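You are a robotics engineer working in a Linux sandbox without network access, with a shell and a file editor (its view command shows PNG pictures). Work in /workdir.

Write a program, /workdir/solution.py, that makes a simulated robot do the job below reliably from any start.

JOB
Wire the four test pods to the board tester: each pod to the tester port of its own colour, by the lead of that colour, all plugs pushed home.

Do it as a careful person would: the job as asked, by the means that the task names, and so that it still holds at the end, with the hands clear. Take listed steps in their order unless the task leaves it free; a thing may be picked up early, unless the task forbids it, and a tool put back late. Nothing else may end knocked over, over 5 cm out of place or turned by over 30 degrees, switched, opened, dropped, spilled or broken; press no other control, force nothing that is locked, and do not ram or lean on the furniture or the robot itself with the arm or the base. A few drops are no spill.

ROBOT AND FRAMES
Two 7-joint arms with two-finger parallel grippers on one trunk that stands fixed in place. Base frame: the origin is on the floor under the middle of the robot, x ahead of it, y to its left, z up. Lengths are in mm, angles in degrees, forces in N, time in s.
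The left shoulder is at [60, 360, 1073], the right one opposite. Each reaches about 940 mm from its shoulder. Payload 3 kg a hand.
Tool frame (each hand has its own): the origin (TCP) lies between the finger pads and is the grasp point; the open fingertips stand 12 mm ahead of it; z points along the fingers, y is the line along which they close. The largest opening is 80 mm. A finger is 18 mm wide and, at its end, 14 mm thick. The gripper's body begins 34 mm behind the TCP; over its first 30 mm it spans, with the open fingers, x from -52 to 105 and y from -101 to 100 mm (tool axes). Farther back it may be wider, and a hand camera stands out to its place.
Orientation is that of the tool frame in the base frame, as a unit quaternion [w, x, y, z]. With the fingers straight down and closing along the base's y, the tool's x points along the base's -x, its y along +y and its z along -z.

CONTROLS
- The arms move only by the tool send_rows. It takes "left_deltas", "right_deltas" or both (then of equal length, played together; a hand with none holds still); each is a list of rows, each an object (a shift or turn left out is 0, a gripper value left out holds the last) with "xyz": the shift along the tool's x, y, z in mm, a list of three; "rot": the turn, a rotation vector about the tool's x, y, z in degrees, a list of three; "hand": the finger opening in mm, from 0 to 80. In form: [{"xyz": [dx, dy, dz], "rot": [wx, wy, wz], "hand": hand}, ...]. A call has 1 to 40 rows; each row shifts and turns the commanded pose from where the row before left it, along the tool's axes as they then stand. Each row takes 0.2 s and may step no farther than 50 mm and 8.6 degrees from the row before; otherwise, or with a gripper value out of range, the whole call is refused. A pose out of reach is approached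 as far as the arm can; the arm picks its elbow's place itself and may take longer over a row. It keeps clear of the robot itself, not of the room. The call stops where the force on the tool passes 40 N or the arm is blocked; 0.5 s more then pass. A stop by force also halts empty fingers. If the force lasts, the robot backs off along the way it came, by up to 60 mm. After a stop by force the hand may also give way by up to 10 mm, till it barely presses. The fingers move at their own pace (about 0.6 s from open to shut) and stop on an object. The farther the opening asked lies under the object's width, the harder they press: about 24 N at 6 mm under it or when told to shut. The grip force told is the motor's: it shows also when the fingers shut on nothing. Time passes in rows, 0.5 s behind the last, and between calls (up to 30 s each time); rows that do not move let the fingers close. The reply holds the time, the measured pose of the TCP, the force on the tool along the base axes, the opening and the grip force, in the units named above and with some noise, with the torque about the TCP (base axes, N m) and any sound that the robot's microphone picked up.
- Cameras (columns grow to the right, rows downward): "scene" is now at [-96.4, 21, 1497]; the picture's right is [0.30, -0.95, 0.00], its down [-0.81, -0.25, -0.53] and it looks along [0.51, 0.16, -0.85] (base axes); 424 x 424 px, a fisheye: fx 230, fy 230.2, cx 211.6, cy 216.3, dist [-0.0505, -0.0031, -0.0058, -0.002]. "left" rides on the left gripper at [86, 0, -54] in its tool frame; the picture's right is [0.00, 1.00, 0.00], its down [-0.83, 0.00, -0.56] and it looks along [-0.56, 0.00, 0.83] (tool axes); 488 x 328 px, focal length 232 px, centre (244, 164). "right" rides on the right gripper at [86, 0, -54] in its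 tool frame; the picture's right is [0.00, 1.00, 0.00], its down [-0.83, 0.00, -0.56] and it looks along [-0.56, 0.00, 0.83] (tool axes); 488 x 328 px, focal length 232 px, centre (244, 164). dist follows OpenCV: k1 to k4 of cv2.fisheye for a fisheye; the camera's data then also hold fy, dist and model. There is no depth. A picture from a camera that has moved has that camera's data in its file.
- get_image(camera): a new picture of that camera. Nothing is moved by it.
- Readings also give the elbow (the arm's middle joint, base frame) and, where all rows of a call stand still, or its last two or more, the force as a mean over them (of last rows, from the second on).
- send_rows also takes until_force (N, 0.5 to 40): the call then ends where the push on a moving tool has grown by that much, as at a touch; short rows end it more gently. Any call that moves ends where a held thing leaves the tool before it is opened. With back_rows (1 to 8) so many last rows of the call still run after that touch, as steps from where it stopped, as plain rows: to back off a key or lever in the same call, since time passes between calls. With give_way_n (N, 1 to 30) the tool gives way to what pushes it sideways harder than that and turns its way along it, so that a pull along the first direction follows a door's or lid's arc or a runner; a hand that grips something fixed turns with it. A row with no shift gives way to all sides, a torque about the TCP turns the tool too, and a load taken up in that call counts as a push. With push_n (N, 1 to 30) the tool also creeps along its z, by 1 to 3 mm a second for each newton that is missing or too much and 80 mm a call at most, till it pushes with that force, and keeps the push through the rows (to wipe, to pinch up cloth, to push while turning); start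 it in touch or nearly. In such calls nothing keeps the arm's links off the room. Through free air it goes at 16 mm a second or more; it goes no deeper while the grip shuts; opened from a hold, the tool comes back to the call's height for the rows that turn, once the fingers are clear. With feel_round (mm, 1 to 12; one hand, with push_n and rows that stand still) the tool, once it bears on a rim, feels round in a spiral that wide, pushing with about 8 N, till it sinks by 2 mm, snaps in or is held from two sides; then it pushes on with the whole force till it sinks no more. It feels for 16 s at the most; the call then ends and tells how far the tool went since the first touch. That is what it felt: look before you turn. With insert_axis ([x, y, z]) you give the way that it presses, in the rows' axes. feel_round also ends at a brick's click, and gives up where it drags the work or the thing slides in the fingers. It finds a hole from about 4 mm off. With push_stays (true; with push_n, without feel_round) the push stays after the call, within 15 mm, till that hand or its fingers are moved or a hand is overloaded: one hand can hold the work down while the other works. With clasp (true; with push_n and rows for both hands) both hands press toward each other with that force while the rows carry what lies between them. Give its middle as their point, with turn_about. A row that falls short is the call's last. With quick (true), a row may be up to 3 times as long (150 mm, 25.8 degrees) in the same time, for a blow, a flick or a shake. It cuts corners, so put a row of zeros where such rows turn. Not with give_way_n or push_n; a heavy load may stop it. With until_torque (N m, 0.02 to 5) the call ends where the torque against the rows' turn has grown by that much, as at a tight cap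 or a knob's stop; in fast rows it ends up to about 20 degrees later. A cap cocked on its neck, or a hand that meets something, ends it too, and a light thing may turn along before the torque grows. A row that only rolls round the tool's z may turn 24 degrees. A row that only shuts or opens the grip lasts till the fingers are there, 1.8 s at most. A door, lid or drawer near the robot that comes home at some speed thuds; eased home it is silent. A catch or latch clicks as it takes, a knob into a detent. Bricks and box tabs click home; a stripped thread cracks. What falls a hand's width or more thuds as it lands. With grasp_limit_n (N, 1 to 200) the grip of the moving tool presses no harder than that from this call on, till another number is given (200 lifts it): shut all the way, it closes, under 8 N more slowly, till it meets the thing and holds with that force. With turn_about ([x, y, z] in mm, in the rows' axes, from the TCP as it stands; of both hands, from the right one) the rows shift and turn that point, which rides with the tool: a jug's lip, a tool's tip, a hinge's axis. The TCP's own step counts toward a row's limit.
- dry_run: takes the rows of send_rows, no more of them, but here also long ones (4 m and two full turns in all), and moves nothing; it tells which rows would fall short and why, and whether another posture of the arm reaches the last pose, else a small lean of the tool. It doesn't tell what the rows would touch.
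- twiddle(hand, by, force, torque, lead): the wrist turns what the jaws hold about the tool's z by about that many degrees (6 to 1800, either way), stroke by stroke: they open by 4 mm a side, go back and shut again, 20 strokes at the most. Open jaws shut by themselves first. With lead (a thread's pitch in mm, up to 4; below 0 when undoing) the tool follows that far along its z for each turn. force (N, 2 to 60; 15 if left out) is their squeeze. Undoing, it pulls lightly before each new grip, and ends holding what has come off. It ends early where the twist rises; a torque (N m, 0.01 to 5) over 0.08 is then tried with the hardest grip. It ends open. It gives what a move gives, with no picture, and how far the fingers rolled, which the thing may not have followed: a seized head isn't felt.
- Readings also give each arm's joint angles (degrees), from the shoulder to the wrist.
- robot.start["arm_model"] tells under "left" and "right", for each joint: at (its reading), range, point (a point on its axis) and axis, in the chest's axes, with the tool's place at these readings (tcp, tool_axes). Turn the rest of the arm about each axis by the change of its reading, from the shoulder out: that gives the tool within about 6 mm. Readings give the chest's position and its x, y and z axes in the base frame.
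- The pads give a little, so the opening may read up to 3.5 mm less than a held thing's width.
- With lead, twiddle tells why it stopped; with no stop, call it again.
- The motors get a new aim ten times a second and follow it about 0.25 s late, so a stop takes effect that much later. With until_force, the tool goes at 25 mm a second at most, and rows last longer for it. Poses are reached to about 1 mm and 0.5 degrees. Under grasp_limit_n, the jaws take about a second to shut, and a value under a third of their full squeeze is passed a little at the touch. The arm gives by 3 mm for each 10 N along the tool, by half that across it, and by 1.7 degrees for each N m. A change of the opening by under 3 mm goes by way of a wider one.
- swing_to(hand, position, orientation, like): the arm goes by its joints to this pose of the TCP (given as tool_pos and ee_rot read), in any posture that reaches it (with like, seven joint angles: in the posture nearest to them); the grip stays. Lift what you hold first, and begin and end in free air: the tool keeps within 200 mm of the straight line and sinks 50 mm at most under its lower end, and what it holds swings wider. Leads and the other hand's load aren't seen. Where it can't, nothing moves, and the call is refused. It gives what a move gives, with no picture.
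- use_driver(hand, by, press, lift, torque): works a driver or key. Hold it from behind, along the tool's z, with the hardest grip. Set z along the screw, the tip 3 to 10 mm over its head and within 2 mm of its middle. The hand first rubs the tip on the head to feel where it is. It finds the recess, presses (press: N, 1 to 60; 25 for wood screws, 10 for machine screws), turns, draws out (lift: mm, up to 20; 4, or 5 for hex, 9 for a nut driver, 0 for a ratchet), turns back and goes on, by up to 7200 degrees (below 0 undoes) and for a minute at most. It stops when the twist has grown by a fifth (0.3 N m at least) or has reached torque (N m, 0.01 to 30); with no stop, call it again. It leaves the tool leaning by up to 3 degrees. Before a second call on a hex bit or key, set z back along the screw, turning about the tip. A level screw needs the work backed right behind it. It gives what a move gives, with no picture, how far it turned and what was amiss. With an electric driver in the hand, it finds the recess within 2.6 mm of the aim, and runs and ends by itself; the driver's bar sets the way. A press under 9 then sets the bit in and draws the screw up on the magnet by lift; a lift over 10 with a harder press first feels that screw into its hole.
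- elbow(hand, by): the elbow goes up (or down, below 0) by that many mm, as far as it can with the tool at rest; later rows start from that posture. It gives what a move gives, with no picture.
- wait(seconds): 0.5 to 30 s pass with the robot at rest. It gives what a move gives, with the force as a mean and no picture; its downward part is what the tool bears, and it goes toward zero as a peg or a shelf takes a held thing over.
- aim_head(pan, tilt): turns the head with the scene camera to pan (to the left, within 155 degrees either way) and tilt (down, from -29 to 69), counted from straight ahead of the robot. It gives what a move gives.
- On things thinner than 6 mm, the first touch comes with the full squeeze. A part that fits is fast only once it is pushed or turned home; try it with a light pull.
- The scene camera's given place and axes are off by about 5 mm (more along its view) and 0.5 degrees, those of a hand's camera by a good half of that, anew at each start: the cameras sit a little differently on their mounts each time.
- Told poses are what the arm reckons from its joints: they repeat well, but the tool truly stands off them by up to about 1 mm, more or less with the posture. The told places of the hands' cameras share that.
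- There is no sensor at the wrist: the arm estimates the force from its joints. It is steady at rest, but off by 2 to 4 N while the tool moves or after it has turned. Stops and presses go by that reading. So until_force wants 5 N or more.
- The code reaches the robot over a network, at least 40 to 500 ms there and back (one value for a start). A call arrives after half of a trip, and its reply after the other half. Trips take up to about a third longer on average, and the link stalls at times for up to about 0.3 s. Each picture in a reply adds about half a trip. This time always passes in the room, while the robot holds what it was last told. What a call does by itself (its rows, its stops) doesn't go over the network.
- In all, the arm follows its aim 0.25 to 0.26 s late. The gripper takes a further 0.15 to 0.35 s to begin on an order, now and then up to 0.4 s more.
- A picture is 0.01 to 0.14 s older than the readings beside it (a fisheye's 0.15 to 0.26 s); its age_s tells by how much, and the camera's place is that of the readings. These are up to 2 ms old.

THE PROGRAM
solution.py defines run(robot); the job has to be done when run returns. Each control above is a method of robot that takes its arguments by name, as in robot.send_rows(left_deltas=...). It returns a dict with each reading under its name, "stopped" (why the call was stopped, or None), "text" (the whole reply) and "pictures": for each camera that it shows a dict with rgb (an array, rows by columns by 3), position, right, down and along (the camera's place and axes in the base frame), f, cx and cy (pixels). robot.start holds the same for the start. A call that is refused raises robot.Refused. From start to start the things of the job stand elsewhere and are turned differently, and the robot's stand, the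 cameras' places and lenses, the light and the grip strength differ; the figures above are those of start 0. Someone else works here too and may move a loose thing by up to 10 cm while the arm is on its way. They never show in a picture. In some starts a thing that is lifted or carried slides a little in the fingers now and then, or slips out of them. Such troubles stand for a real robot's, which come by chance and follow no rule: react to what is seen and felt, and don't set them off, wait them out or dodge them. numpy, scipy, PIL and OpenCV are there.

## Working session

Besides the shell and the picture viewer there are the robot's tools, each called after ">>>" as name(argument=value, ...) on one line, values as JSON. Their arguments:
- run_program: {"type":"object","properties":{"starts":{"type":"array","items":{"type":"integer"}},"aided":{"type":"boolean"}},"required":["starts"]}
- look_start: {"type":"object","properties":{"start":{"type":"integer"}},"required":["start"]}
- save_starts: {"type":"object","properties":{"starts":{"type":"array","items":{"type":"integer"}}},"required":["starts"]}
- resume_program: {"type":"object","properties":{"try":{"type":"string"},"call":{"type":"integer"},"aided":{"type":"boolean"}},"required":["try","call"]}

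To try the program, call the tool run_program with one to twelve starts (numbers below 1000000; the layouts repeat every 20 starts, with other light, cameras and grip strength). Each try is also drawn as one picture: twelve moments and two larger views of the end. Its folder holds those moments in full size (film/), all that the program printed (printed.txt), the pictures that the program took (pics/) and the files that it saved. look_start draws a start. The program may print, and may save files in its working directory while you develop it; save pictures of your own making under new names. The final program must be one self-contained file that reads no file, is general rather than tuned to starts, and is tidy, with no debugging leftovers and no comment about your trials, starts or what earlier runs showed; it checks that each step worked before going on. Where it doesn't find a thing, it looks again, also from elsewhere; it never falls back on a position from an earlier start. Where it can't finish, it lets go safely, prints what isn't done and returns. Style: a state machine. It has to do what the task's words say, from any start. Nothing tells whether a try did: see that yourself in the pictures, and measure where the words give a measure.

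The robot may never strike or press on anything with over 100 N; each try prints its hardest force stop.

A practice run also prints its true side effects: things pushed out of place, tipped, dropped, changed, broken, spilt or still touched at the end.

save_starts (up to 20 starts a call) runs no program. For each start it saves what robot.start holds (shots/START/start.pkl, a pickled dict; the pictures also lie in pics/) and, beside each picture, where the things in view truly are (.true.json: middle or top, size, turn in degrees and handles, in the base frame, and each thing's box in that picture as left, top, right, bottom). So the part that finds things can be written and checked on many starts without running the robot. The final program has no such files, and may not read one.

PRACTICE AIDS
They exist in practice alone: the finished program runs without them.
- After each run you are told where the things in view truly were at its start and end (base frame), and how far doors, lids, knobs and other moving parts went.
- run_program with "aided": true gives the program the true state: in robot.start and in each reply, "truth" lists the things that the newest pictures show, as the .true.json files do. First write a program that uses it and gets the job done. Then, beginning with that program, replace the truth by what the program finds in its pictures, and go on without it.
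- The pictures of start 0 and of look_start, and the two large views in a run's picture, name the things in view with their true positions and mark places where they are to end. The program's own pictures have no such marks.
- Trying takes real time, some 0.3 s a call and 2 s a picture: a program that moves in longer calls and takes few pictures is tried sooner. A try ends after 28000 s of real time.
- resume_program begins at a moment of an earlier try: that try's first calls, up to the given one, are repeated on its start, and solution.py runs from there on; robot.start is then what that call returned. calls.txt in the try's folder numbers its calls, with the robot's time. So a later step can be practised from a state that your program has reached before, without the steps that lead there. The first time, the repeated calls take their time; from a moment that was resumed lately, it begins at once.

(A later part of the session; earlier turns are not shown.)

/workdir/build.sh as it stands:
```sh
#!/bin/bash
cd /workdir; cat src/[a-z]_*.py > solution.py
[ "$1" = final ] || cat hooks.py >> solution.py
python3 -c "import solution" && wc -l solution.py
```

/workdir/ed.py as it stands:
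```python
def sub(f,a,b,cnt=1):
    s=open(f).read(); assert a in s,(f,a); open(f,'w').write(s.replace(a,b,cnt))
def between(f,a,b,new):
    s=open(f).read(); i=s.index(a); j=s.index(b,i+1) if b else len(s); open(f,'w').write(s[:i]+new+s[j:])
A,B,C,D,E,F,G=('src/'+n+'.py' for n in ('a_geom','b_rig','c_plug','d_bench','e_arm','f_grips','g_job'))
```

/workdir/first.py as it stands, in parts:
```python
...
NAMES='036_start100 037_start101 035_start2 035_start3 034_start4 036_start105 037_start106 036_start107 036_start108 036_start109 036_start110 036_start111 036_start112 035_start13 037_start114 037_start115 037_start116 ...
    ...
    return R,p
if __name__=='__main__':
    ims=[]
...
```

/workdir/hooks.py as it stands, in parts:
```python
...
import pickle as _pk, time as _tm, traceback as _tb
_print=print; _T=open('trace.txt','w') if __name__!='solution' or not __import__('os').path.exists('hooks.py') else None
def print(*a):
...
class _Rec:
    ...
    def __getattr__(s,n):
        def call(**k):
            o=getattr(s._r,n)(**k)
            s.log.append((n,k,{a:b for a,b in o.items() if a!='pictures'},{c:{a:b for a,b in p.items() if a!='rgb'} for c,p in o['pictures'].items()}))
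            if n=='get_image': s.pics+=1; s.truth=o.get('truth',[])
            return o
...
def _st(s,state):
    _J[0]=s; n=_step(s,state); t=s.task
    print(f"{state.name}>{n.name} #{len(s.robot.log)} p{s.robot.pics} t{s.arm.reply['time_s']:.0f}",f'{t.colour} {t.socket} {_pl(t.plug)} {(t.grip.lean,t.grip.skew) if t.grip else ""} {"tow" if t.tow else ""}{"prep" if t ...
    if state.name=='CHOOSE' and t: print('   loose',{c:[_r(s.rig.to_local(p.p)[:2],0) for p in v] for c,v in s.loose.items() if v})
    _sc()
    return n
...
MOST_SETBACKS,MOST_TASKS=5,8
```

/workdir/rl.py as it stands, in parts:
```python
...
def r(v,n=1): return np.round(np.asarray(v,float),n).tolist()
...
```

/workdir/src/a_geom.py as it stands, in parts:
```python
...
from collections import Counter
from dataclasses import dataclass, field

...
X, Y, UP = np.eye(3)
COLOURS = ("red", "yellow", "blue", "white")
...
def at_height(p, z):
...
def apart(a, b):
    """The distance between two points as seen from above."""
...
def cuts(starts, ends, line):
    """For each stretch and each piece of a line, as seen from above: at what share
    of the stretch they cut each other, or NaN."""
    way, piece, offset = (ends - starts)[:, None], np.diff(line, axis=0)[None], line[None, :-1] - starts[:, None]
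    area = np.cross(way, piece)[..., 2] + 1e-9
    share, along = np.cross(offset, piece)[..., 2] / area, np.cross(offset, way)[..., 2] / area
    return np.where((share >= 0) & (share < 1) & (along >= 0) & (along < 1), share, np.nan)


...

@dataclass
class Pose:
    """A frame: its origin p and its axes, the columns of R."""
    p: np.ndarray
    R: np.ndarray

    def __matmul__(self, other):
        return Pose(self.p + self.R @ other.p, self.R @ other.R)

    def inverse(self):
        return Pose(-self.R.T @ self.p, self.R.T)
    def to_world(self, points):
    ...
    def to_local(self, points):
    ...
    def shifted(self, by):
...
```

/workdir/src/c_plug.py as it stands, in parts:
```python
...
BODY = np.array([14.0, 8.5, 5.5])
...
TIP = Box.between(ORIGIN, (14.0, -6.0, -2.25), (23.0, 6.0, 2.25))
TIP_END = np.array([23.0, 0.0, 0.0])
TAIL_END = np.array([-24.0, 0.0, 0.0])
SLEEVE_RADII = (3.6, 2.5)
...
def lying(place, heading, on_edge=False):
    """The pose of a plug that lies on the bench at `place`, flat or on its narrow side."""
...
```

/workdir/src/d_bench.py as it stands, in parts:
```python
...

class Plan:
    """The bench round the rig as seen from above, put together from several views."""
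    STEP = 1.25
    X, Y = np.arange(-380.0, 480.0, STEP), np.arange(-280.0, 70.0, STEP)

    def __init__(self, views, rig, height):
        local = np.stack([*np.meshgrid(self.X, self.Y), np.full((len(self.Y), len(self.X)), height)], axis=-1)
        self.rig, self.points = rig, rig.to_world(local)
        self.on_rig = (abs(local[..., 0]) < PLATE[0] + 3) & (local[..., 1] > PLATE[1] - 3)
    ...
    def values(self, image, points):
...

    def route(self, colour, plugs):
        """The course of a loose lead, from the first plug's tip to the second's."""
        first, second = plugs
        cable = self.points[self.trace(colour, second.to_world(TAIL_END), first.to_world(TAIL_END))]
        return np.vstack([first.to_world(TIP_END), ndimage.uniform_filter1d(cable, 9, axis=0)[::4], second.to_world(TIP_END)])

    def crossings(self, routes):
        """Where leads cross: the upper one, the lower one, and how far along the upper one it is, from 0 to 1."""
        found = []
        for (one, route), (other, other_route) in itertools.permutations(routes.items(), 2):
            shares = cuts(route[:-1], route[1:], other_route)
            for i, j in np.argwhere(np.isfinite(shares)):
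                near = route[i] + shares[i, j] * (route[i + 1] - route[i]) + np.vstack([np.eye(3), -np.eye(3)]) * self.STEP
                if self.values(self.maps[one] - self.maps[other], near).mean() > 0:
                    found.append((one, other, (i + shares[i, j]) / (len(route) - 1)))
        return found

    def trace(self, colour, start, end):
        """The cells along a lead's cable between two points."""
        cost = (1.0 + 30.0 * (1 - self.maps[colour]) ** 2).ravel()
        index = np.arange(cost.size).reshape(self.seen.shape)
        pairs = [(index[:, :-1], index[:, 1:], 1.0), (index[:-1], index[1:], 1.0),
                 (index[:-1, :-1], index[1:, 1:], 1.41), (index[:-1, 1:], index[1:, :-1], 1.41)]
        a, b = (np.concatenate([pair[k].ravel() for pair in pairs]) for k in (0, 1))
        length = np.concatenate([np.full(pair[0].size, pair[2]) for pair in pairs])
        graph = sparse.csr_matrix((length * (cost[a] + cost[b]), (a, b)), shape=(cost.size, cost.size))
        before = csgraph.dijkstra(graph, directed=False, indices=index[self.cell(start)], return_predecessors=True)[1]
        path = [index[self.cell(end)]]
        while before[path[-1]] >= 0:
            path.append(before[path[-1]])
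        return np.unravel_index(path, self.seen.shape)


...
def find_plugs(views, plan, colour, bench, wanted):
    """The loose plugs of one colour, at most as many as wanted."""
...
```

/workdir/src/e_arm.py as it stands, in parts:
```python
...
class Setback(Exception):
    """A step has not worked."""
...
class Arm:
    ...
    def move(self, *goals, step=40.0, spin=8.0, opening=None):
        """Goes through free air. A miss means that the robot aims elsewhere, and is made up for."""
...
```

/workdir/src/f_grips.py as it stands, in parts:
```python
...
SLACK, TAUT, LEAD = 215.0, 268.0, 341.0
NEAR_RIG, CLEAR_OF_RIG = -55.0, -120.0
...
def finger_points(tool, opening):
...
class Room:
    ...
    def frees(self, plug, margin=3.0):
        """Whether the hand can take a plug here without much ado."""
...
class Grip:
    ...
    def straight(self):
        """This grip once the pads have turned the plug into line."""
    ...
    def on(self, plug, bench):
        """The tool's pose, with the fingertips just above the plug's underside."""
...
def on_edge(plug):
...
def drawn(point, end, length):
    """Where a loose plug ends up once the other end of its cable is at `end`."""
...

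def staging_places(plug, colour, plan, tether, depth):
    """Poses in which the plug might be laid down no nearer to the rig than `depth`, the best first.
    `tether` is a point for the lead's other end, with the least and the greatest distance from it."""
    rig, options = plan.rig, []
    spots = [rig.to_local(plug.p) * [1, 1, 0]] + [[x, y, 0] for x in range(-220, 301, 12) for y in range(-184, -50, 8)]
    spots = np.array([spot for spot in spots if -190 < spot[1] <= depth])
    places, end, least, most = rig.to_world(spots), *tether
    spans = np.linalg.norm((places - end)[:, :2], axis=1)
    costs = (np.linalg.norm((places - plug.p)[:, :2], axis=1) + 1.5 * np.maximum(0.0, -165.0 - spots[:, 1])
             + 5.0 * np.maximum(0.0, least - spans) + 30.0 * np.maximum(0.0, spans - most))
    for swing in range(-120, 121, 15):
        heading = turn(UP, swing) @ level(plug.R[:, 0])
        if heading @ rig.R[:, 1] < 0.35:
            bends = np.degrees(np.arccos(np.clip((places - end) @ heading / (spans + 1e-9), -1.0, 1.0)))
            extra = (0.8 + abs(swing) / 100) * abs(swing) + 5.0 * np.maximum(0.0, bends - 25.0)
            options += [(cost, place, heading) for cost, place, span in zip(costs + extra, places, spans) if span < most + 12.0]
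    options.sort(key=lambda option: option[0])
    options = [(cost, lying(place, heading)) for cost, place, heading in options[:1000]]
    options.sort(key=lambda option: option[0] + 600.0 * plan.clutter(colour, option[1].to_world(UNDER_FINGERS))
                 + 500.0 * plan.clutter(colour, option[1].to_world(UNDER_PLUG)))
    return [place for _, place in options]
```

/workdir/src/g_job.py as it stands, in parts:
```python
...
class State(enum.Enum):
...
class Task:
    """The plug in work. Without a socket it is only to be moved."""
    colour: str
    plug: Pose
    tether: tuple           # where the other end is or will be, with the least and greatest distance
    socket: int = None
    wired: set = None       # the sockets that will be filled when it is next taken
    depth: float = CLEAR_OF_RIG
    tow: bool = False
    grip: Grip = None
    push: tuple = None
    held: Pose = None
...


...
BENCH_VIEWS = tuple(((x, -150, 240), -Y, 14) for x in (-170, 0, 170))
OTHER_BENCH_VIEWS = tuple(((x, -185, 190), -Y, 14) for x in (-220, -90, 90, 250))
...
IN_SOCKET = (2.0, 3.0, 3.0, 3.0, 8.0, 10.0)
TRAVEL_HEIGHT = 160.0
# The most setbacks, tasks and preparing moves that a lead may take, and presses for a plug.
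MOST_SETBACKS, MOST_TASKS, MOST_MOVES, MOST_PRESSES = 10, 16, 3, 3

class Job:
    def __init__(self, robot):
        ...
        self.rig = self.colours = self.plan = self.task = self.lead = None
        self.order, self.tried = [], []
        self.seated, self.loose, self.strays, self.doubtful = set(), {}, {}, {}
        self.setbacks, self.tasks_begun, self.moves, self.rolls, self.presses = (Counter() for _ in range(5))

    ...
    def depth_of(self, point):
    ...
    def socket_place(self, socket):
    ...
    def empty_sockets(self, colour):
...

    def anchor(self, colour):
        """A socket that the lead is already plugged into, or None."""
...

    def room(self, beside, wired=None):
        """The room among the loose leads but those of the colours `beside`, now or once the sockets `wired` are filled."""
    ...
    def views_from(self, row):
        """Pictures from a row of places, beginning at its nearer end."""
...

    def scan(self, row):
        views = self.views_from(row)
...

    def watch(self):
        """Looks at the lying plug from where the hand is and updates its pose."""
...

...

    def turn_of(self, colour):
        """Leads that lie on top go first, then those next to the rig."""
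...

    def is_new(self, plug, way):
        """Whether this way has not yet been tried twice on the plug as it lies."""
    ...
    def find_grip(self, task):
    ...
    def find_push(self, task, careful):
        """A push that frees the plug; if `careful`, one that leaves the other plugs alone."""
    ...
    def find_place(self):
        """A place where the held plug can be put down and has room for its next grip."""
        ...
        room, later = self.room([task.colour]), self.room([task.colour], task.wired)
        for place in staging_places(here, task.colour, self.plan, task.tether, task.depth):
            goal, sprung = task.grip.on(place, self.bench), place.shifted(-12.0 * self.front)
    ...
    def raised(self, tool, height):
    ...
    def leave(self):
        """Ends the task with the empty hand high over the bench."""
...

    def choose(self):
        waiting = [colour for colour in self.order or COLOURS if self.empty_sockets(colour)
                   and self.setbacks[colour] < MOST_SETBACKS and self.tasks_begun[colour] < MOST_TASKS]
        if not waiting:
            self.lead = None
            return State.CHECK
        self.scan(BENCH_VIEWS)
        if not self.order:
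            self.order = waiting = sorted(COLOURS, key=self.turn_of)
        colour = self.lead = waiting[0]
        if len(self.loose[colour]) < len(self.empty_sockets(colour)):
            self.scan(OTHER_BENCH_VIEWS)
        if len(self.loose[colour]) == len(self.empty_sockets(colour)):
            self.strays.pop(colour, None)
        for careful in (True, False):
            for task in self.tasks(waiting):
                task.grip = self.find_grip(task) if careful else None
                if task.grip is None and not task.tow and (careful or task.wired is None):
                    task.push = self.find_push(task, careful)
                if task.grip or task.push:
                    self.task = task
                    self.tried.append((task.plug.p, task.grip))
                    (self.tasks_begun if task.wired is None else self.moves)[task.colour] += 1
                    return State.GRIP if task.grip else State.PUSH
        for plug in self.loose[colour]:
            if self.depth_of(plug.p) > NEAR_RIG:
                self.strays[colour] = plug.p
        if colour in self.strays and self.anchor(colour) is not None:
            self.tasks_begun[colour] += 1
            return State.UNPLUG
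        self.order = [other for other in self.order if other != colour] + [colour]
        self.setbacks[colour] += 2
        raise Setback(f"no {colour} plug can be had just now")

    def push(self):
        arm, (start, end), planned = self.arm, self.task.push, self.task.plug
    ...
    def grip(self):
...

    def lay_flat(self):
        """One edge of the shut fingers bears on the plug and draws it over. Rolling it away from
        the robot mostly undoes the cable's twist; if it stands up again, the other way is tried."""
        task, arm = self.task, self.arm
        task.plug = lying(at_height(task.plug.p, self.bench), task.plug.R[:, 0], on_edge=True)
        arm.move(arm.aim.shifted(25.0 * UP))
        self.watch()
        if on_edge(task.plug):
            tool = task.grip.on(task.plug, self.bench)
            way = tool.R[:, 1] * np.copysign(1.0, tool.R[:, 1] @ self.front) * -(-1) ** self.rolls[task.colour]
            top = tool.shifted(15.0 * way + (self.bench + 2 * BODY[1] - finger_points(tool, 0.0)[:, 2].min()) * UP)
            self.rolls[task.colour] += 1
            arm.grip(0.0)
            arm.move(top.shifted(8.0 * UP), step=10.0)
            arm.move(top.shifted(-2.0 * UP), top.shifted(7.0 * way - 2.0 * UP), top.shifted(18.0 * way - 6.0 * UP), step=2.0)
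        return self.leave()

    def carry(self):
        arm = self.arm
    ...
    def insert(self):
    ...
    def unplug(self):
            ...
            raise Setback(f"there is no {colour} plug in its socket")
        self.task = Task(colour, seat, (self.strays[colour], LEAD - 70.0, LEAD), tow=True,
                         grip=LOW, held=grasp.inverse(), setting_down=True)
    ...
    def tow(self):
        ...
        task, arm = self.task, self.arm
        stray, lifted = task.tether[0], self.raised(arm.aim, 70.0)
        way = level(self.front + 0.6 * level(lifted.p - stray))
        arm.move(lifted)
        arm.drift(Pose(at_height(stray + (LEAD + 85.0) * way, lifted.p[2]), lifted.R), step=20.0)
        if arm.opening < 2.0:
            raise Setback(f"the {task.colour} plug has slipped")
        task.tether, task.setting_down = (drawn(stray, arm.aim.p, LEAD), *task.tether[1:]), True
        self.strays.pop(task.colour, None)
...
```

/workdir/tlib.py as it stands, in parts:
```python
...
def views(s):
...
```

View /workdir/v/a.png

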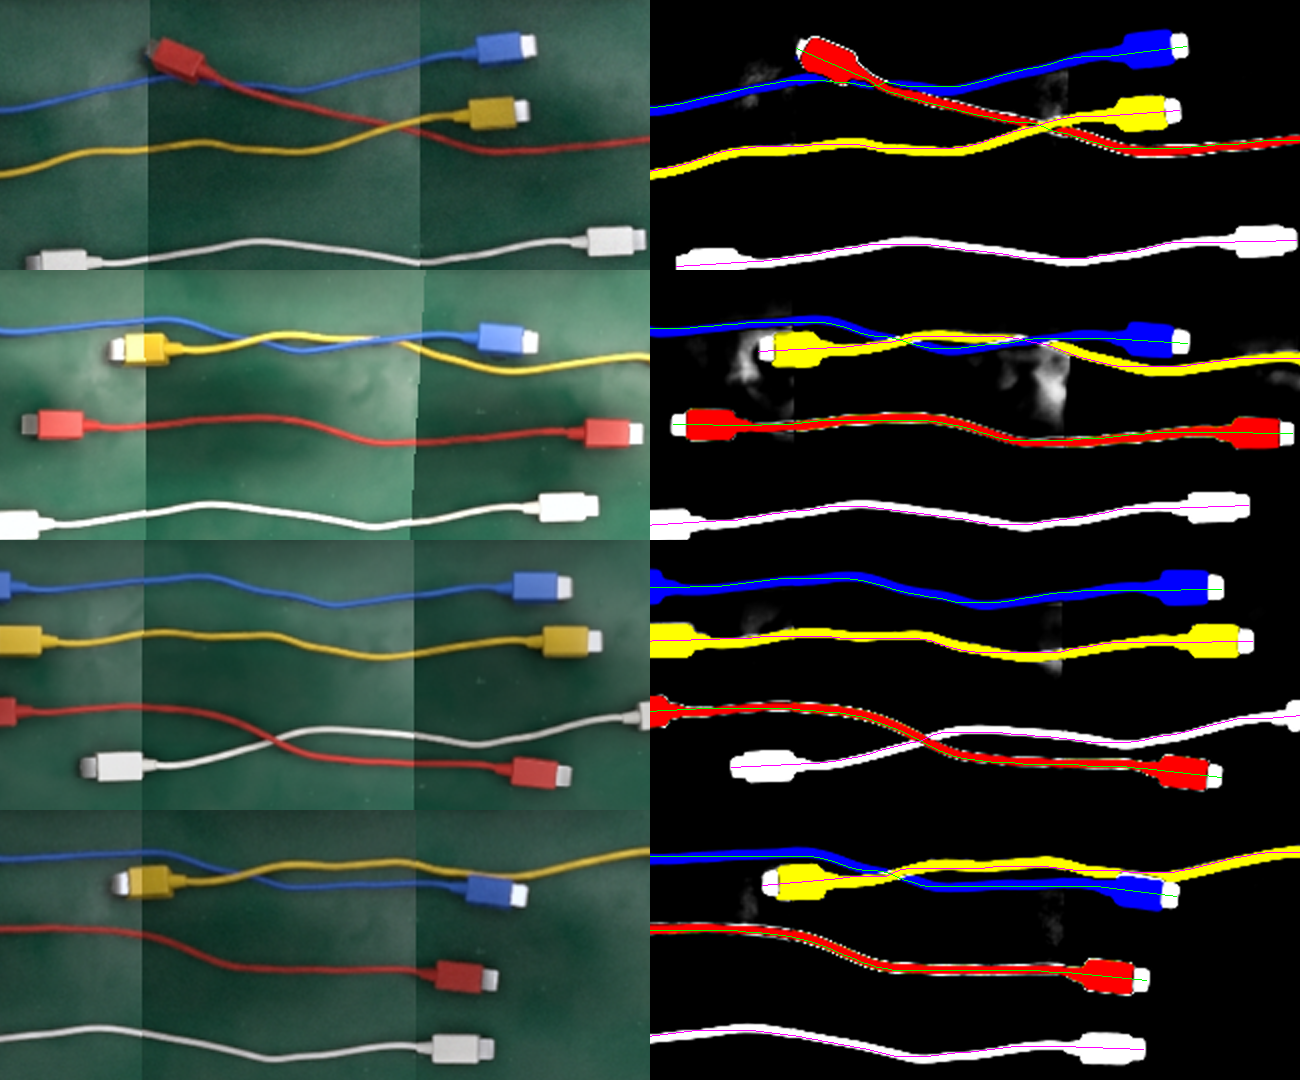

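```bash
cd /workdir; cat > e.py <<'EOF'
from ed import *
sub(A,'''    area = np.cross(way, piece)[..., 2] + 1e-9
''','''    area = np.cross(way, piece)[..., 2]
    area[abs(area) < 1e-3] = np.nan
''')
between(D,'    def route(self','    def trace(self','''    def route(self, colour, plugs):
        """The course of a loose lead, from its first plug to its second."""
        cable = self.points[self.trace(colour, *(plug.to_world(TAIL_END) for plug in plugs[::-1]))]
        first, second = (plug.to_world(10.0 * X) for plug in plugs)
        return np.vstack([first, ndimage.uniform_filter1d(cable, 9, axis=0)[::4], second])

    def crossings(self, routes):
        found = []
        for (upper, route), (lower, other) in itertools.permutations(routes.items(), 2):
            shares = cuts(route[:-1], route[1:], other)
            for i, j in np.argwhere(np.isfinite(shares)):
                near = route[i] + shares[i, j] * (route[i + 1] - route[i]) + self.STEP * np.array([X, -X, Y, -Y])
                if self.values(self.maps[upper] - self.maps[lower], near).mean() > 0:
                    found.append(Crossing(upper, lower, i / len(route), j / len(other)))
        return found

''')
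sub(D,'class Plan:','''@dataclass
class Crossing:
    """One lead lying on another, and how far along each it is, from 0 to 1."""
    upper: str
    lower: str
    along_upper: float
    along_lower: float


class Plan:''')
sub(C,'TIP_END = np.array([23.0, 0.0, 0.0])\n','')
sub(F,'''def staging_places(plug, colour, plan, tether, depth):
    """Poses in which the plug might be laid down no nearer to the rig than `depth`, the best first.
    `tether` is a point for the lead's other end, with the least and the greatest distance from it."""''',
'''def staging_places(plug, colour, plan, tether, depth, fences):
    """Poses in which the plug might be laid down no nearer to the rig than `depth`, the best first.
    `tether` is a point for the lead's other end, with the least and the greatest distance from it.
    `fences` are the routes of other leads, each with whether it is to be crossed."""''')
sub(F,'''    for swing in range(-120, 121, 15):''','''    for route, crossed in fences:
        costs += 250.0 * (np.isfinite(cuts(plug.p[None], places, route)).sum(axis=1) % 2 != crossed)
    for swing in range(-120, 121, 15):''')
sub(G,'''    tow: bool = False
''','''    across: str = None      # the lead that it is to be lifted over
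    tow: bool = False
''')
sub(G,'''        self.order, self.tried = [], []
        self.seated, self.loose, self.strays, self.doubtful = set(), {}, {}, {}
        self.setbacks, self.tasks_begun, self.moves, self.rolls, self.presses = (Counter() for _ in range(5))''',
'''        self.seated, self.crossings, self.tried = set(), [], []
        self.loose, self.routes, self.strays, self.doubtful = {}, {}, {}, {}
        self.setbacks, self.tasks_begun, self.postponed = Counter(), Counter(), Counter()
        self.moves, self.rolls, self.presses = Counter(), Counter(), Counter()''')
between(G,'    def scan(self','    def watch(self','''    def scan(self, leads):
        """Finds the loose plugs, looking from elsewhere if any of these leads lacks one, and how the leads lie."""
        views, self.loose = [], {colour: [] for colour in COLOURS}
        for row in (BENCH_VIEWS, OTHER_BENCH_VIEWS):
            views += self.views_from(row)
            self.plan = Plan(views, self.rig, 5.0)
            for colour in filter(self.lacks_plug, COLOURS):
                plugs = find_plugs(views[-len(row):], self.plan, colour, self.bench, len(self.empty_sockets(colour)))
                plugs.sort(key=lambda plug: self.rig.to_local(plug.p)[0])
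                self.loose[colour] = max(self.loose[colour], plugs, key=len)
            if not any(map(self.lacks_plug, leads)):
                break
        self.routes = {colour: self.plan.route(colour, plugs) for colour, plugs in self.loose.items() if len(plugs) == 2}
        self.crossings = self.plan.crossings(self.routes)

''')
sub(G,'''    def anchor(self, colour):''','''    def lacks_plug(self, colour):
        return len(self.loose[colour]) < len(self.empty_sockets(colour))

    def anchor(self, colour):''')
between(G,'    def turn_of(self','    def is_new(self','''    def sequence(self, leads):
        """The lead in work goes first, else the one next to the rig; but those that lie on it go before it."""
        def rank(colour):
            depth = sum(self.depth_of(plug.p) for plug in self.loose[colour])
            return self.postponed[colour], self.anchor(colour) is None, colour != self.lead, -depth

        leads = sorted(leads, key=rank)
        pile = leads[:1]
        while True:
            above = [colour for colour in leads if colour not in pile and self.postponed[colour] <= self.postponed[pile[0]]
                     and any((crossing.upper, crossing.lower) == (colour, pile[0]) for crossing in self.crossings)]
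            if not above:
                return pile + [colour for colour in leads if colour not in pile]
            pile.insert(0, above[0])

    def pairings(self, colour):
        """For a loose lead: the plug that goes first, its socket and the other plug.
        That pairing leads which drags the other plug less."""
        pairings = zip(self.loose[colour], self.sockets(colour), self.loose[colour][::-1])
        return sorted(pairings, key=lambda pairing: apart(pairing[2].p, self.socket_place(pairing[1])))

    def shift(self, colour, plug, other, **options):
        """The task of moving a plug while its lead's other end stays."""
        return Task(colour, plug, (other.p, LEAD - 60.0, LEAD), wired=set(self.seated), depth=NEAR_RIG, **options)

    def untwisting(self, colour):
        """Moves that take other leads off this one."""
        for crossing in self.crossings:
            if crossing.lower == colour:
                pinned = [other.along_lower for other in self.crossings if other.lower == crossing.upper] or [0.5]
                plugs = self.loose[crossing.upper][::-1 if crossing.along_upper > max(pinned) else 1]
                yield self.shift(crossing.upper, *plugs, across=colour)

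    def preparations(self, leads):
        """Moves to make before the first of these leads is wired, so that no plug
        is left too near to the socket of its other end, or out of the hand's reach."""
        wired = set(self.seated)
        for number, colour in enumerate(leads):
            if len(self.loose[colour]) == 2:
                first, socket, second = self.pairings(colour)[0]
                seat, then, gone = self.socket_place(socket), wired | {socket}, leads[:number + 1]
                cramped = number == 0 and apart(second.p, seat) < SLACK - 20.0
                if cramped or not self.room(gone, then).frees(second, 4.0):
                    yield Task(colour, second, (seat, SLACK, TAUT + 10.0), wired=then, depth=NEAR_RIG)
                if number > 0 and not self.room(gone, wired).frees(first, 4.0):
                    yield replace(self.shift(colour, first, second), wired=wired)
            wired = self.seated.union(self.sockets(leads[0]))

    def tasks(self, leads):
        """What may be done next for the first of these leads, the best first."""
        colour = leads[0]
        plugs, sockets, anchor = self.loose[colour], self.empty_sockets(colour), self.anchor(colour)
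        if len(plugs) == 2:
            yield from self.untwisting(colour)
            yield from self.preparations(leads)
            for first, socket, second in self.pairings(colour):
                if self.depth_of(second.p) > NEAR_RIG and not self.room([colour]).frees(second):
                    yield self.shift(colour, first, second, tow=True)
                yield Task(colour, first, (second.p, LEAD - 70.0, LEAD), socket)
        elif plugs and anchor is not None:
            yield Task(colour, plugs[0], (self.socket_place(anchor), SLACK, TAUT), sockets[0])
        elif plugs:
            end = self.strays.get(colour, plugs[0].to_world(-LEAD * X))
            if self.depth_of(end) > NEAR_RIG:
                end = end + max(0.0, self.depth_of(end)) * self.front
                yield Task(colour, plugs[0], (end, LEAD - 70.0, LEAD), wired=set(self.seated), tow=True)
            yield Task(colour, plugs[0], (end, LEAD - 70.0, LEAD), sockets[int(plugs[0].R[:, 0] @ self.rig.R[:, 0] > 0)])

''')
sub(A,'dataclass, field','dataclass, field, replace')
sub(G,'''        for place in staging_places(here, task.colour, self.plan, task.tether, task.depth):''',
'''        fences = [(route, colour == task.across) for colour, route in self.routes.items() if self.lead != task.colour != colour]
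        for place in staging_places(here, task.colour, self.plan, task.tether, task.depth, fences):''')
between(G,'    def choose(self','    def push(self','''    def choose(self):
        leads = [colour for colour in COLOURS if self.empty_sockets(colour)
                 and self.setbacks[colour] < MOST_SETBACKS and self.tasks_begun[colour] < MOST_TASKS]
        if not leads:
            self.lead = None
            return State.CHECK
        self.scan([colour for colour in leads if self.anchor(colour) is not None] or leads)
        leads = self.sequence(leads)
        colour = self.lead = leads[0]
        if not self.lacks_plug(colour):
            self.strays.pop(colour, None)
        for careful in (True, False):
            for task in self.tasks(leads):
                if task.wired is not None and (self.moves[task.colour] >= MOST_MOVES or not careful):
                    continue
                task.grip = self.find_grip(task) if careful else None
                if not (task.grip or task.tow or task.across):
                    task.push = self.find_push(task, careful)
                if task.grip or task.push:
                    self.task = task
                    self.tried.append((task.plug.p, task.grip))
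                    (self.tasks_begun if task.wired is None else self.moves)[task.colour] += 1
                    return State.GRIP if task.grip else State.PUSH
        for plug in self.loose[colour]:
            if self.depth_of(plug.p) > NEAR_RIG:
                self.strays[colour] = plug.p
        if self.anchor(colour) is not None and (colour in self.strays or self.postponed[colour]):
            self.tasks_begun[colour] += 1
            return State.UNPLUG
        self.postponed[colour] += 1
        self.setbacks[colour] += 1
        raise Setback(f"no {colour} plug can be had just now")

''')
sub(G,'''        self.task = Task(colour, seat, (self.strays[colour], LEAD - 70.0, LEAD), tow=True,''','''        self.task = Task(colour, seat, (self.strays.get(colour, seat.p), LEAD - 70.0, LEAD), tow=True,''')
sub(G,'''self.raised(arm.aim, 70.0)
        way''','''self.raised(arm.aim, 130.0)
        way''')
sub(G,'(LEAD + 85.0) * way','(LEAD + 65.0) * way')
sub(G,'(drawn(stray, arm.aim.p, LEAD), *task.tether[1:]), True','(drawn(stray, arm.aim.p, LEAD - 25.0), *task.tether[1:]), True\n        task.depth = CLEAR_OF_RIG')
sub(G,'MOST_SETBACKS, MOST_TASKS, MOST_MOVES, MOST_PRESSES = 10, 16, 3, 3','MOST_SETBACKS, MOST_TASKS, MOST_MOVES, MOST_PRESSES = 10, 16, 4, 3')
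between(G,'    def lay_flat(self):','    def carry(self):','''    def lay_flat(self):
        """One finger's inner edge bears on the plug and draws it over; the other follows and presses it flat.
        The cable's twist mostly helps toward the robot. If the plug stands up again, the other way is tried."""
        task, arm = self.task, self.arm
        task.plug = lying(at_height(task.plug.p, self.bench), task.plug.R[:, 0], on_edge=True)
        arm.move(arm.aim.shifted(25.0 * UP))
        self.watch()
        if on_edge(task.plug):
            tool = task.grip.on(task.plug, self.bench)
            way = tool.R[:, 1] * np.copysign(1.0, tool.R[:, 1] @ self.front) * (-1) ** self.rolls[task.colour]
            top = tool.shifted((self.bench + 2 * BODY[1] - finger_points(tool, 0.0)[:, 2].min()) * UP - 6.5 * way)
            self.rolls[task.colour] += 1
            arm.grip(12.0)
            arm.move(top.shifted(6.0 * UP), step=10.0)
            arm.move(*(top.shifted(ahead * way + rise * UP) for ahead, rise in ROLLING), step=2.0)
        return self.leave()

''')
sub(G,'TRAVEL_HEIGHT = 160.0','''# The fingertips' way across and up from the top of a plug that they roll over.
ROLLING = ((0.0, -2.5), (6.0, -2.0), (13.0, -3.5), (23.0, -8.5), (23.0, 0.0))
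TRAVEL_HEIGHT = 160.0''')
sub('hooks.py','''{"tow" if t.tow else ""}''','''{"tow" if t.tow else ""}{"across" if t.across else ""}''')
sub('hooks.py',''' for c,v in s.loose.items() if v})''',''' for c,v in s.loose.items() if v},[f'{x.upper[0]}>{x.lower[0]}' for x in s.crossings])''')
EOF
python3 e.py; cat > dry.py <<'EOF'
# offline: first decisions of CHOOSE on recorded scans
from first import *
class Fake:
    Refused=KeyError
    def __init__(s,R): s.start=R.start; s.start['pictures']['right']['rgb']=np.zeros((328,488,3))
    def dry_run(s,**k): return {}
def job(R,p,seated=()):
    j=Job(Fake(R)); j.rig,j.colours=R.rig,R.names; j.seated=set(seated); j.views_from=lambda row:R.v[p-2:p+1]; j.arm.aim=R.v[p].tool
    return j
def decide(tag,R,j):
    t0=time.time(); st=j.choose(); t=j.task; xy=lambda P:str(r(R.rig.to_local(P.p)[:2],0)).replace('.0','').replace(' ','')
    s=f"{tag} {[x.upper[0]+'>'+x.lower[0] for x in j.crossings]} {''.join(c[0] for c in j.sequence([c for c in COLOURS if j.empty_sockets(c)]))} {st.name} {t.colour} {t.socket} {xy(t.plug)} {(t.grip.lean,t.grip.skew) if t.grip else ''} {'prep' if t.wired is not None else ''} {t.across or ''} {'tow' if t.tow else ''}"
    if t.grip:
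        j.arm.aim=t.grip.on(t.plug,j.bench); t.grip=t.grip.straight(); s+=' -> '+xy(j.find_place())
    else: s+=f' push {r((t.push[1].p-t.push[0].p)@R.rig.R,0)}'
    print(s,f'{time.time()-t0:.0f}s',flush=True)
if __name__=='__main__':
    for k in map(int,sys.argv[1:]):
        R,p=first(NAMES[k]); decide(k,R,job(R,p))
EOF
(python3 dry.py 0 1 2 3 4 5 6 7 8 9 > /tmp/a.txt 2>&1 & python3 dry.py 10 11 12 13 14 15 16 17 18 19 > /tmp/b.txt 2>&1; wait; cat /tmp/a.txt /tmp/b.txt)
```

```text
0 ['y>b'] ybrw GRIP yellow None [-81,-70] (30, 0) prep   -> [-124,-128] 4s
1 [] byrw GRIP blue None [112,-57] (30, 0) prep   -> [188,-112] 4s
2 ['r>w'] bywr GRIP blue 2 [-184,-50] (30.0, 0.0)    -> [-124,-152] 5s
3 ['y>b', 'b>y'] byrw GRIP blue None [117,-61] (30, 0) prep yellow  -> [104,-128] 4s
4 [] byrw GRIP blue None [121,-62] (30, 0) prep   -> [140,-112] 4s
5 ['y>b', 'b>y'] byrw GRIP blue None [139,-69] (30, 0) prep yellow  -> [116,-104] 5s
6 [] byrw GRIP blue None [108,-52] (30, 0) prep   -> [152,-64] 3s
7 ['r>b', 'y>r'] ybrw GRIP red None [-62,-63] (30, 0) prep   -> [-160,-128] 6s
8 [] byrw GRIP blue None [129,-44] (15, 0) prep   -> [152,-104] 5s
9 ['y>r', 'w>r', 'w>y'] bwry GRIP blue 2 [-195,-83] (30.0, 0.0)    -> [-172,-160] 3s
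10 ['b>y'] byrw GRIP blue None [106,-74] (30, 0) prep   -> [164,-64] 4s
11 [] byrw GRIP blue 2 [-201,-66] (30.0, 0.0)    -> [-172,-184] 4s
12 [] ybrw GRIP yellow None [-70,-52] (30, 0) prep   -> [-160,-64] 4s
13 [] byrw GRIP blue None [138,-46] (15, 0) prep   -> [188,-88] 4s
14 ['w>r'] byrw GRIP blue 2 [-137,-61] (30.0, 0.0)    -> [-100,-160] 4s
15 ['r>w'] bywr GRIP blue 6 [220,-43] (15, 0)    -> [188,-176] 4s
16 ['r>w'] bywr GRIP blue None [160,-55] (30, -30) prep   -> [128,-120] 4s
17 [] byrw GRIP blue 2 [-192,-47] (30.0, 0.0)    -> [-184,-128] 4s
18 [] byrw GRIP blue None [119,-43] (15, 0) prep   -> [116,-152] 3s
19 [] byrw GRIP blue 2 [-179,-48] (30.0, 0.0)    -> [-160,-128] 3s
```

```bash
cd /workdir; cat > e.py <<'EOF'
from ed import *
between(G,'        wired = set(self.seated)\n        for number','    def tasks(self','''        _, socket, second = self.pairings(leads[0])[0]
        seat, wired = self.socket_place(socket), self.seated | {socket}
        if apart(second.p, seat) < SLACK - 20.0 or not self.room(leads[:1], wired).frees(second, 4.0):
            yield Task(leads[0], second, (seat, SLACK, TAUT + 10.0), wired=wired, depth=NEAR_RIG)
        wired = self.seated.union(self.sockets(leads[0]))
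        for count, colour in enumerate(leads[1:], 2):
            for plug, other in itertools.permutations(self.loose[colour], 2):
                if not self.room(leads[:count], wired).frees(plug, 4.0):
                    yield replace(self.shift(colour, plug, other), wired=wired)

''')
EOF
python3 e.py; python3 dry.py 7 0; ./build.sh
```

```text
7 ['r>b', 'y>r'] ybrw GRIP red None [-62,-63] (30, 0) prep   -> [-28,-112] 5s
0 ['y>b'] ybrw GRIP yellow None [-81,-70] (30, 0) prep   -> [-124,-128] 4s
1574 solution.py
```

>>> run_program(starts=[105,107,123,114,115,116,118,119], aided=true)

```text
start 105: the program ran to its end; ended at 518 s after 331 calls; force stops 0; side effects: none; picture: runs/042_start105/film.png
truly, at the start (base frame, mm): white lead middle [572.0, -37.0, 763.0]; white plug middle [447.0, 79.0, 765.0], turned -133.0 degrees; white plug middle [697.0, -154.0, 765.0], turned -133.0 degrees; red lead middle [630.0, -19.0, 763.0]; red plug middle [511.0, 103.0, 765.0], turned -136.0 degrees; red plug middle [749.0, -141.0, 765.0], turned -136.0 degrees; yellow lead middle [702.0, -21.0, 763.0]; yellow plug middle [582.0, 99.0, 766.0], turned -133.0 degrees; yellow plug middle [818.0, -145.0, 765.0], turned -136.0 degrees; blue lead middle [626.0, 70.0, 763.0]; blue plug middle [508.0, 192.0, 765.0], turned -136.0 degrees; blue plug middle [743.0, -54.0, 766.0], turned -139.0 degrees; hand brush middle [792.0, 269.0, 799.0], turned 143.0 degrees
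truly, at the end (base frame, mm): white lead middle [786.0, 36.0, 879.0]; white plug middle [711.0, 88.0, 802.0], turned -45.0 degrees; white plug middle [828.0, -42.0, 797.0], turned 135.0 degrees; red lead middle [626.0, 184.0, 879.0]; red plug middle [559.0, 227.0, 797.0], turned -45.0 degrees; red plug middle [688.0, 110.0, 803.0], turned 134.0 degrees; yellow lead middle [678.0, 150.0, 871.0]; yellow plug middle [600.0, 186.0, 796.0], turned -45.0 degrees; yellow plug middle [734.0, 65.0, 803.0], turned 136.0 degrees; blue lead middle [746.0, 87.0, 871.0]; blue plug middle [666.0, 133.0, 803.0], turned -46.0 degrees; blue plug middle [787.0, -1.0, 796.0], turned 135.0 degrees; hand brush middle [792.0, 269.0, 799.0], turned 143.0 degrees

start 107: the program ran to its end; ended at 790 s after 514 calls; force stops 0; side effects: none; picture: runs/042_start107/film.png
truly, at the start (base frame, mm): white lead middle [484.0, -97.0, 763.0]; white plug middle [359.0, 18.0, 765.0], turned -133.0 degrees; white plug middle [610.0, -212.0, 765.0], turned -133.0 degrees; red lead middle [587.0, -90.0, 763.0]; red plug middle [499.0, 55.0, 768.0], turned -158.0 degrees; red plug middle [702.0, -215.0, 765.0], turned -135.0 degrees; yellow lead middle [481.0, 0.0, 763.0]; yellow plug middle [347.0, 106.0, 765.0], turned -128.0 degrees; yellow plug middle [614.0, -105.0, 766.0], turned -130.0 degrees; blue lead middle [512.0, 26.0, 763.0]; blue plug middle [378.0, 131.0, 765.0], turned -128.0 degrees; blue plug middle [645.0, -80.0, 765.0], turned -128.0 degrees; hand brush middle [686.0, 234.0, 799.0], turned 143.0 degrees; scorched mouse shell middle [905.0, -85.0, 774.0], turned 107.0 degrees
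truly, at the end (base frame, mm): white lead middle [682.0, -1.0, 878.0]; white plug middle [605.0, 52.0, 803.0], turned -46.0 degrees; white plug middle [722.0, -77.0, 797.0], turned 135.0 degrees; red lead middle [621.0, 12.0, 805.0]; red plug middle [603.0, -137.0, 768.0], turned -30.0 degrees; red plug middle [582.0, 75.0, 803.0], turned 134.0 degrees; yellow lead middle [569.0, 77.0, 808.0]; yellow plug middle [495.0, 150.0, 797.0], turned -45.0 degrees; yellow plug middle [628.0, 29.0, 803.0], turned 137.0 degrees; blue lead middle [642.0, 53.0, 835.0]; blue plug middle [559.0, 97.0, 803.0], turned -45.0 degrees; blue plug middle [682.0, -35.0, 797.0], turned 135.0 degrees; hand brush middle [686.0, 234.0, 799.0], turned 143.0 degrees
not done: the red pod has no plug

start 123: the program ran to its end; ended at 508 s after 310 calls; force stops 0; side effects: none; picture: runs/042_start123/film.png
truly, at the start (base frame, mm): white lead middle [507.0, -40.0, 763.0]; white plug middle [381.0, 75.0, 765.0], turned -132.0 degrees; white plug middle [629.0, -160.0, 765.0], turned -138.0 degrees; red lead middle [577.0, -68.0, 763.0]; red plug middle [461.0, 58.0, 765.0], turned -139.0 degrees; red plug middle [687.0, -197.0, 765.0], turned -148.0 degrees; yellow lead middle [610.0, -32.0, 763.0]; yellow plug middle [484.0, 79.0, 766.0], turned -121.0 degrees; yellow plug middle [722.0, -159.0, 765.0], turned -141.0 degrees; blue lead middle [529.0, 70.0, 763.0]; blue plug middle [399.0, 179.0, 765.0], turned -129.0 degrees; blue plug middle [663.0, -34.0, 766.0], turned -127.0 degrees; hand brush middle [721.0, 269.0, 799.0], turned 143.0 degrees
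truly, at the end (base frame, mm): white lead middle [706.0, 33.0, 833.0]; white plug middle [641.0, 88.0, 803.0], turned -46.0 degrees; white plug middle [757.0, -42.0, 796.0], turned 135.0 degrees; red lead middle [559.0, 187.0, 877.0]; red plug middle [488.0, 226.0, 797.0], turned -45.0 degrees; red plug middle [617.0, 110.0, 803.0], turned 134.0 degrees; yellow lead middle [610.0, 147.0, 873.0]; yellow plug middle [529.0, 186.0, 797.0], turned -45.0 degrees; yellow plug middle [663.0, 65.0, 803.0], turned 136.0 degrees; blue lead middle [661.0, 89.0, 861.0]; blue plug middle [595.0, 134.0, 803.0], turned -45.0 degrees; blue plug middle [716.0, -1.0, 797.0], turned 136.0 degrees; hand brush middle [721.0, 269.0, 799.0], turned 143.0 degrees

start 114: the program ran to its end; ended at 491 s after 270 calls; force stops 0; side effects: none; picture: runs/042_start114/film.png
truly, at the start (base frame, mm): white lead middle [568.0, -114.0, 763.0]; white plug middle [424.0, -29.0, 766.0], turned -111.0 degrees; white plug middle [699.0, -223.0, 765.0], turned -131.0 degrees; red lead middle [448.0, -3.0, 763.0]; red plug middle [563.0, -128.0, 765.0], turned -137.0 degrees; yellow lead middle [506.0, -3.0, 763.0]; yellow plug middle [624.0, -126.0, 765.0], turned -136.0 degrees; blue lead middle [570.0, -8.0, 763.0]; blue plug middle [447.0, 111.0, 765.0], turned -134.0 degrees; blue plug middle [692.0, -126.0, 765.0], turned -134.0 degrees; hand brush middle [686.0, 234.0, 799.0], turned 143.0 degrees; scorched mouse shell middle [905.0, -85.0, 774.0], turned 107.0 degrees
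truly, at the end (base frame, mm): white lead middle [685.0, 3.0, 877.0]; white plug middle [606.0, 52.0, 803.0], turned -44.0 degrees; white plug middle [722.0, -77.0, 796.0], turned 135.0 degrees; red lead middle [519.0, 153.0, 877.0]; red plug middle [453.0, 191.0, 797.0], turned -45.0 degrees; red plug middle [582.0, 75.0, 803.0], turned 135.0 degrees; yellow lead middle [567.0, 115.0, 871.0]; yellow plug middle [494.0, 151.0, 796.0], turned -45.0 degrees; yellow plug middle [628.0, 29.0, 803.0], turned 137.0 degrees; blue lead middle [642.0, 46.0, 871.0]; blue plug middle [559.0, 98.0, 803.0], turned -45.0 degrees; blue plug middle [680.0, -37.0, 797.0], turned 135.0 degrees; hand brush middle [686.0, 234.0, 799.0], turned 143.0 degrees

start 115: the program ran to its end; ended at 477 s after 325 calls; force stops 0; side effects: none; picture: runs/042_start115/film.png
truly, at the start (base frame, mm): white lead middle [563.0, 14.0, 763.0]; white plug middle [441.0, 132.0, 765.0], turned -135.0 degrees; white plug middle [688.0, -103.0, 765.0], turned -130.0 degrees; red lead middle [499.0, 62.0, 763.0]; red plug middle [636.0, -39.0, 766.0], turned -128.0 degrees; yellow lead middle [566.0, 99.0, 763.0]; yellow plug middle [449.0, 222.0, 765.0], turned -136.0 degrees; yellow plug middle [684.0, -24.0, 765.0], turned -136.0 degrees; blue lead middle [627.0, 97.0, 763.0]; blue plug middle [505.0, 217.0, 765.0], turned -134.0 degrees; blue plug middle [748.0, -22.0, 765.0], turned -134.0 degrees; hand brush middle [721.0, 340.0, 799.0], turned 143.0 degrees
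truly, at the end (base frame, mm): white lead middle [718.0, 111.0, 876.0]; white plug middle [640.0, 158.0, 803.0], turned -46.0 degrees; white plug middle [757.0, 29.0, 797.0], turned 135.0 degrees; red lead middle [558.0, 263.0, 874.0]; red plug middle [489.0, 298.0, 796.0], turned -45.0 degrees; red plug middle [618.0, 181.0, 802.0], turned 135.0 degrees; yellow lead middle [609.0, 220.0, 873.0]; yellow plug middle [530.0, 257.0, 797.0], turned -46.0 degrees; yellow plug middle [663.0, 136.0, 803.0], turned 135.0 degrees; blue lead middle [671.0, 163.0, 871.0]; blue plug middle [596.0, 205.0, 803.0], turned -46.0 degrees; blue plug middle [716.0, 70.0, 797.0], turned 136.0 degrees; hand brush middle [721.0, 340.0, 799.0], turned 143.0 degrees

start 116: the program ran to its end; ended at 570 s after 371 calls; force stops 0; side effects: none; picture: runs/042_start116/film.png
truly, at the start (base frame, mm): white lead middle [531.0, -96.0, 763.0]; white plug middle [399.0, 11.0, 765.0], turned -133.0 degrees; white plug middle [662.0, -205.0, 765.0], turned -129.0 degrees; red lead middle [477.0, -40.0, 764.0]; red plug middle [368.0, 90.0, 765.0], turned -133.0 degrees; red plug middle [580.0, -175.0, 765.0], turned -141.0 degrees; yellow lead middle [531.0, -11.0, 763.0]; yellow plug middle [410.0, 110.0, 765.0], turned -135.0 degrees; yellow plug middle [652.0, -131.0, 765.0], turned -135.0 degrees; blue lead middle [541.0, 26.0, 763.0]; blue plug middle [421.0, 147.0, 765.0], turned -135.0 degrees; blue plug middle [662.0, -94.0, 765.0], turned -135.0 degrees; hand brush middle [686.0, 234.0, 799.0], turned 143.0 degrees
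truly, at the end (base frame, mm): white lead middle [682.0, 4.0, 878.0]; white plug middle [605.0, 52.0, 802.0], turned -45.0 degrees; red lead middle [523.0, 156.0, 876.0]; red plug middle [453.0, 192.0, 797.0], turned -45.0 degrees; red plug middle [582.0, 76.0, 804.0], turned 134.0 degrees; yellow lead middle [572.0, 114.0, 871.0]; yellow plug middle [494.0, 151.0, 797.0], turned -45.0 degrees; yellow plug middle [629.0, 29.0, 804.0], turned 136.0 degrees; blue lead middle [639.0, 50.0, 873.0]; blue plug middle [560.0, 98.0, 803.0], turned -45.0 degrees; blue plug middle [681.0, -36.0, 797.0], turned 135.0 degrees; hand brush middle [686.0, 234.0, 799.0], turned 143.0 degrees
insert: the red plug has not snapped in
finish: 80.1 is not a number from 0 to 80

start 118: the program ran to its end; ended at 502 s after 287 calls; force stops 0; side effects: none; picture: runs/042_start118/film.png
truly, at the start (base frame, mm): white lead middle [524.0, 15.0, 763.0]; white plug middle [401.0, 133.0, 765.0], turned -134.0 degrees; white plug middle [647.0, -103.0, 765.0], turned -134.0 degrees; red lead middle [524.0, 79.0, 763.0]; red plug middle [402.0, 198.0, 765.0], turned -134.0 degrees; red plug middle [646.0, -39.0, 765.0], turned -134.0 degrees; yellow lead middle [566.0, 95.0, 763.0]; yellow plug middle [446.0, 216.0, 765.0], turned -135.0 degrees; yellow plug middle [687.0, -25.0, 765.0], turned -135.0 degrees; blue lead middle [554.0, 168.0, 763.0]; blue plug middle [433.0, 288.0, 765.0], turned -135.0 degrees; blue plug middle [676.0, 49.0, 765.0], turned -135.0 degrees; hand brush middle [721.0, 340.0, 799.0], turned 143.0 degrees
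truly, at the end (base frame, mm): white lead middle [719.0, 111.0, 876.0]; white plug middle [640.0, 159.0, 803.0], turned -45.0 degrees; white plug middle [757.0, 29.0, 796.0], turned 135.0 degrees; red lead middle [557.0, 257.0, 878.0]; red plug middle [489.0, 298.0, 796.0], turned -45.0 degrees; red plug middle [617.0, 180.0, 803.0], turned 133.0 degrees; yellow lead middle [608.0, 221.0, 871.0]; yellow plug middle [530.0, 256.0, 797.0], turned -44.0 degrees; yellow plug middle [663.0, 135.0, 803.0], turned 137.0 degrees; blue lead middle [675.0, 156.0, 873.0]; blue plug middle [595.0, 204.0, 803.0], turned -45.0 degrees; blue plug middle [716.0, 70.0, 797.0], turned 135.0 degrees; hand brush middle [721.0, 340.0, 799.0], turned 143.0 degrees

start 119: the program ran to its end; ended at 738 s after 459 calls; force stops 0; side effects: none; picture: runs/042_start119/film.png
truly, at the start (base frame, mm): white lead middle [495.0, -103.0, 763.0]; white plug middle [620.0, -218.0, 765.0], turned -132.0 degrees; red lead middle [465.0, 23.0, 763.0]; red plug middle [569.0, -113.0, 765.0], turned -143.0 degrees; yellow lead middle [559.0, -29.0, 763.0]; yellow plug middle [456.0, 107.0, 769.0], turned -146.0 degrees; yellow plug middle [675.0, -154.0, 765.0], turned -134.0 degrees; blue lead middle [548.0, 29.0, 763.0]; blue plug middle [427.0, 150.0, 766.0], turned -133.0 degrees; blue plug middle [669.0, -92.0, 765.0], turned -135.0 degrees; hand brush middle [686.0, 234.0, 799.0], turned 143.0 degrees
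truly, at the end (base frame, mm): white lead middle [678.0, -1.0, 879.0]; white plug middle [605.0, 52.0, 803.0], turned -46.0 degrees; white plug middle [721.0, -78.0, 797.0], turned 135.0 degrees; red lead middle [525.0, 156.0, 875.0]; red plug middle [453.0, 191.0, 797.0], turned -45.0 degrees; red plug middle [582.0, 74.0, 803.0], turned 134.0 degrees; yellow lead middle [585.0, 87.0, 851.0]; yellow plug middle [494.0, 150.0, 797.0], turned -45.0 degrees; yellow plug middle [628.0, 29.0, 803.0], turned 136.0 degrees; blue lead middle [639.0, 50.0, 872.0]; blue plug middle [559.0, 98.0, 803.0], turned -46.0 degrees; blue plug middle [681.0, -36.0, 797.0], turned 135.0 degrees; hand brush middle [686.0, 234.0, 799.0], turned 143.0 degrees
```

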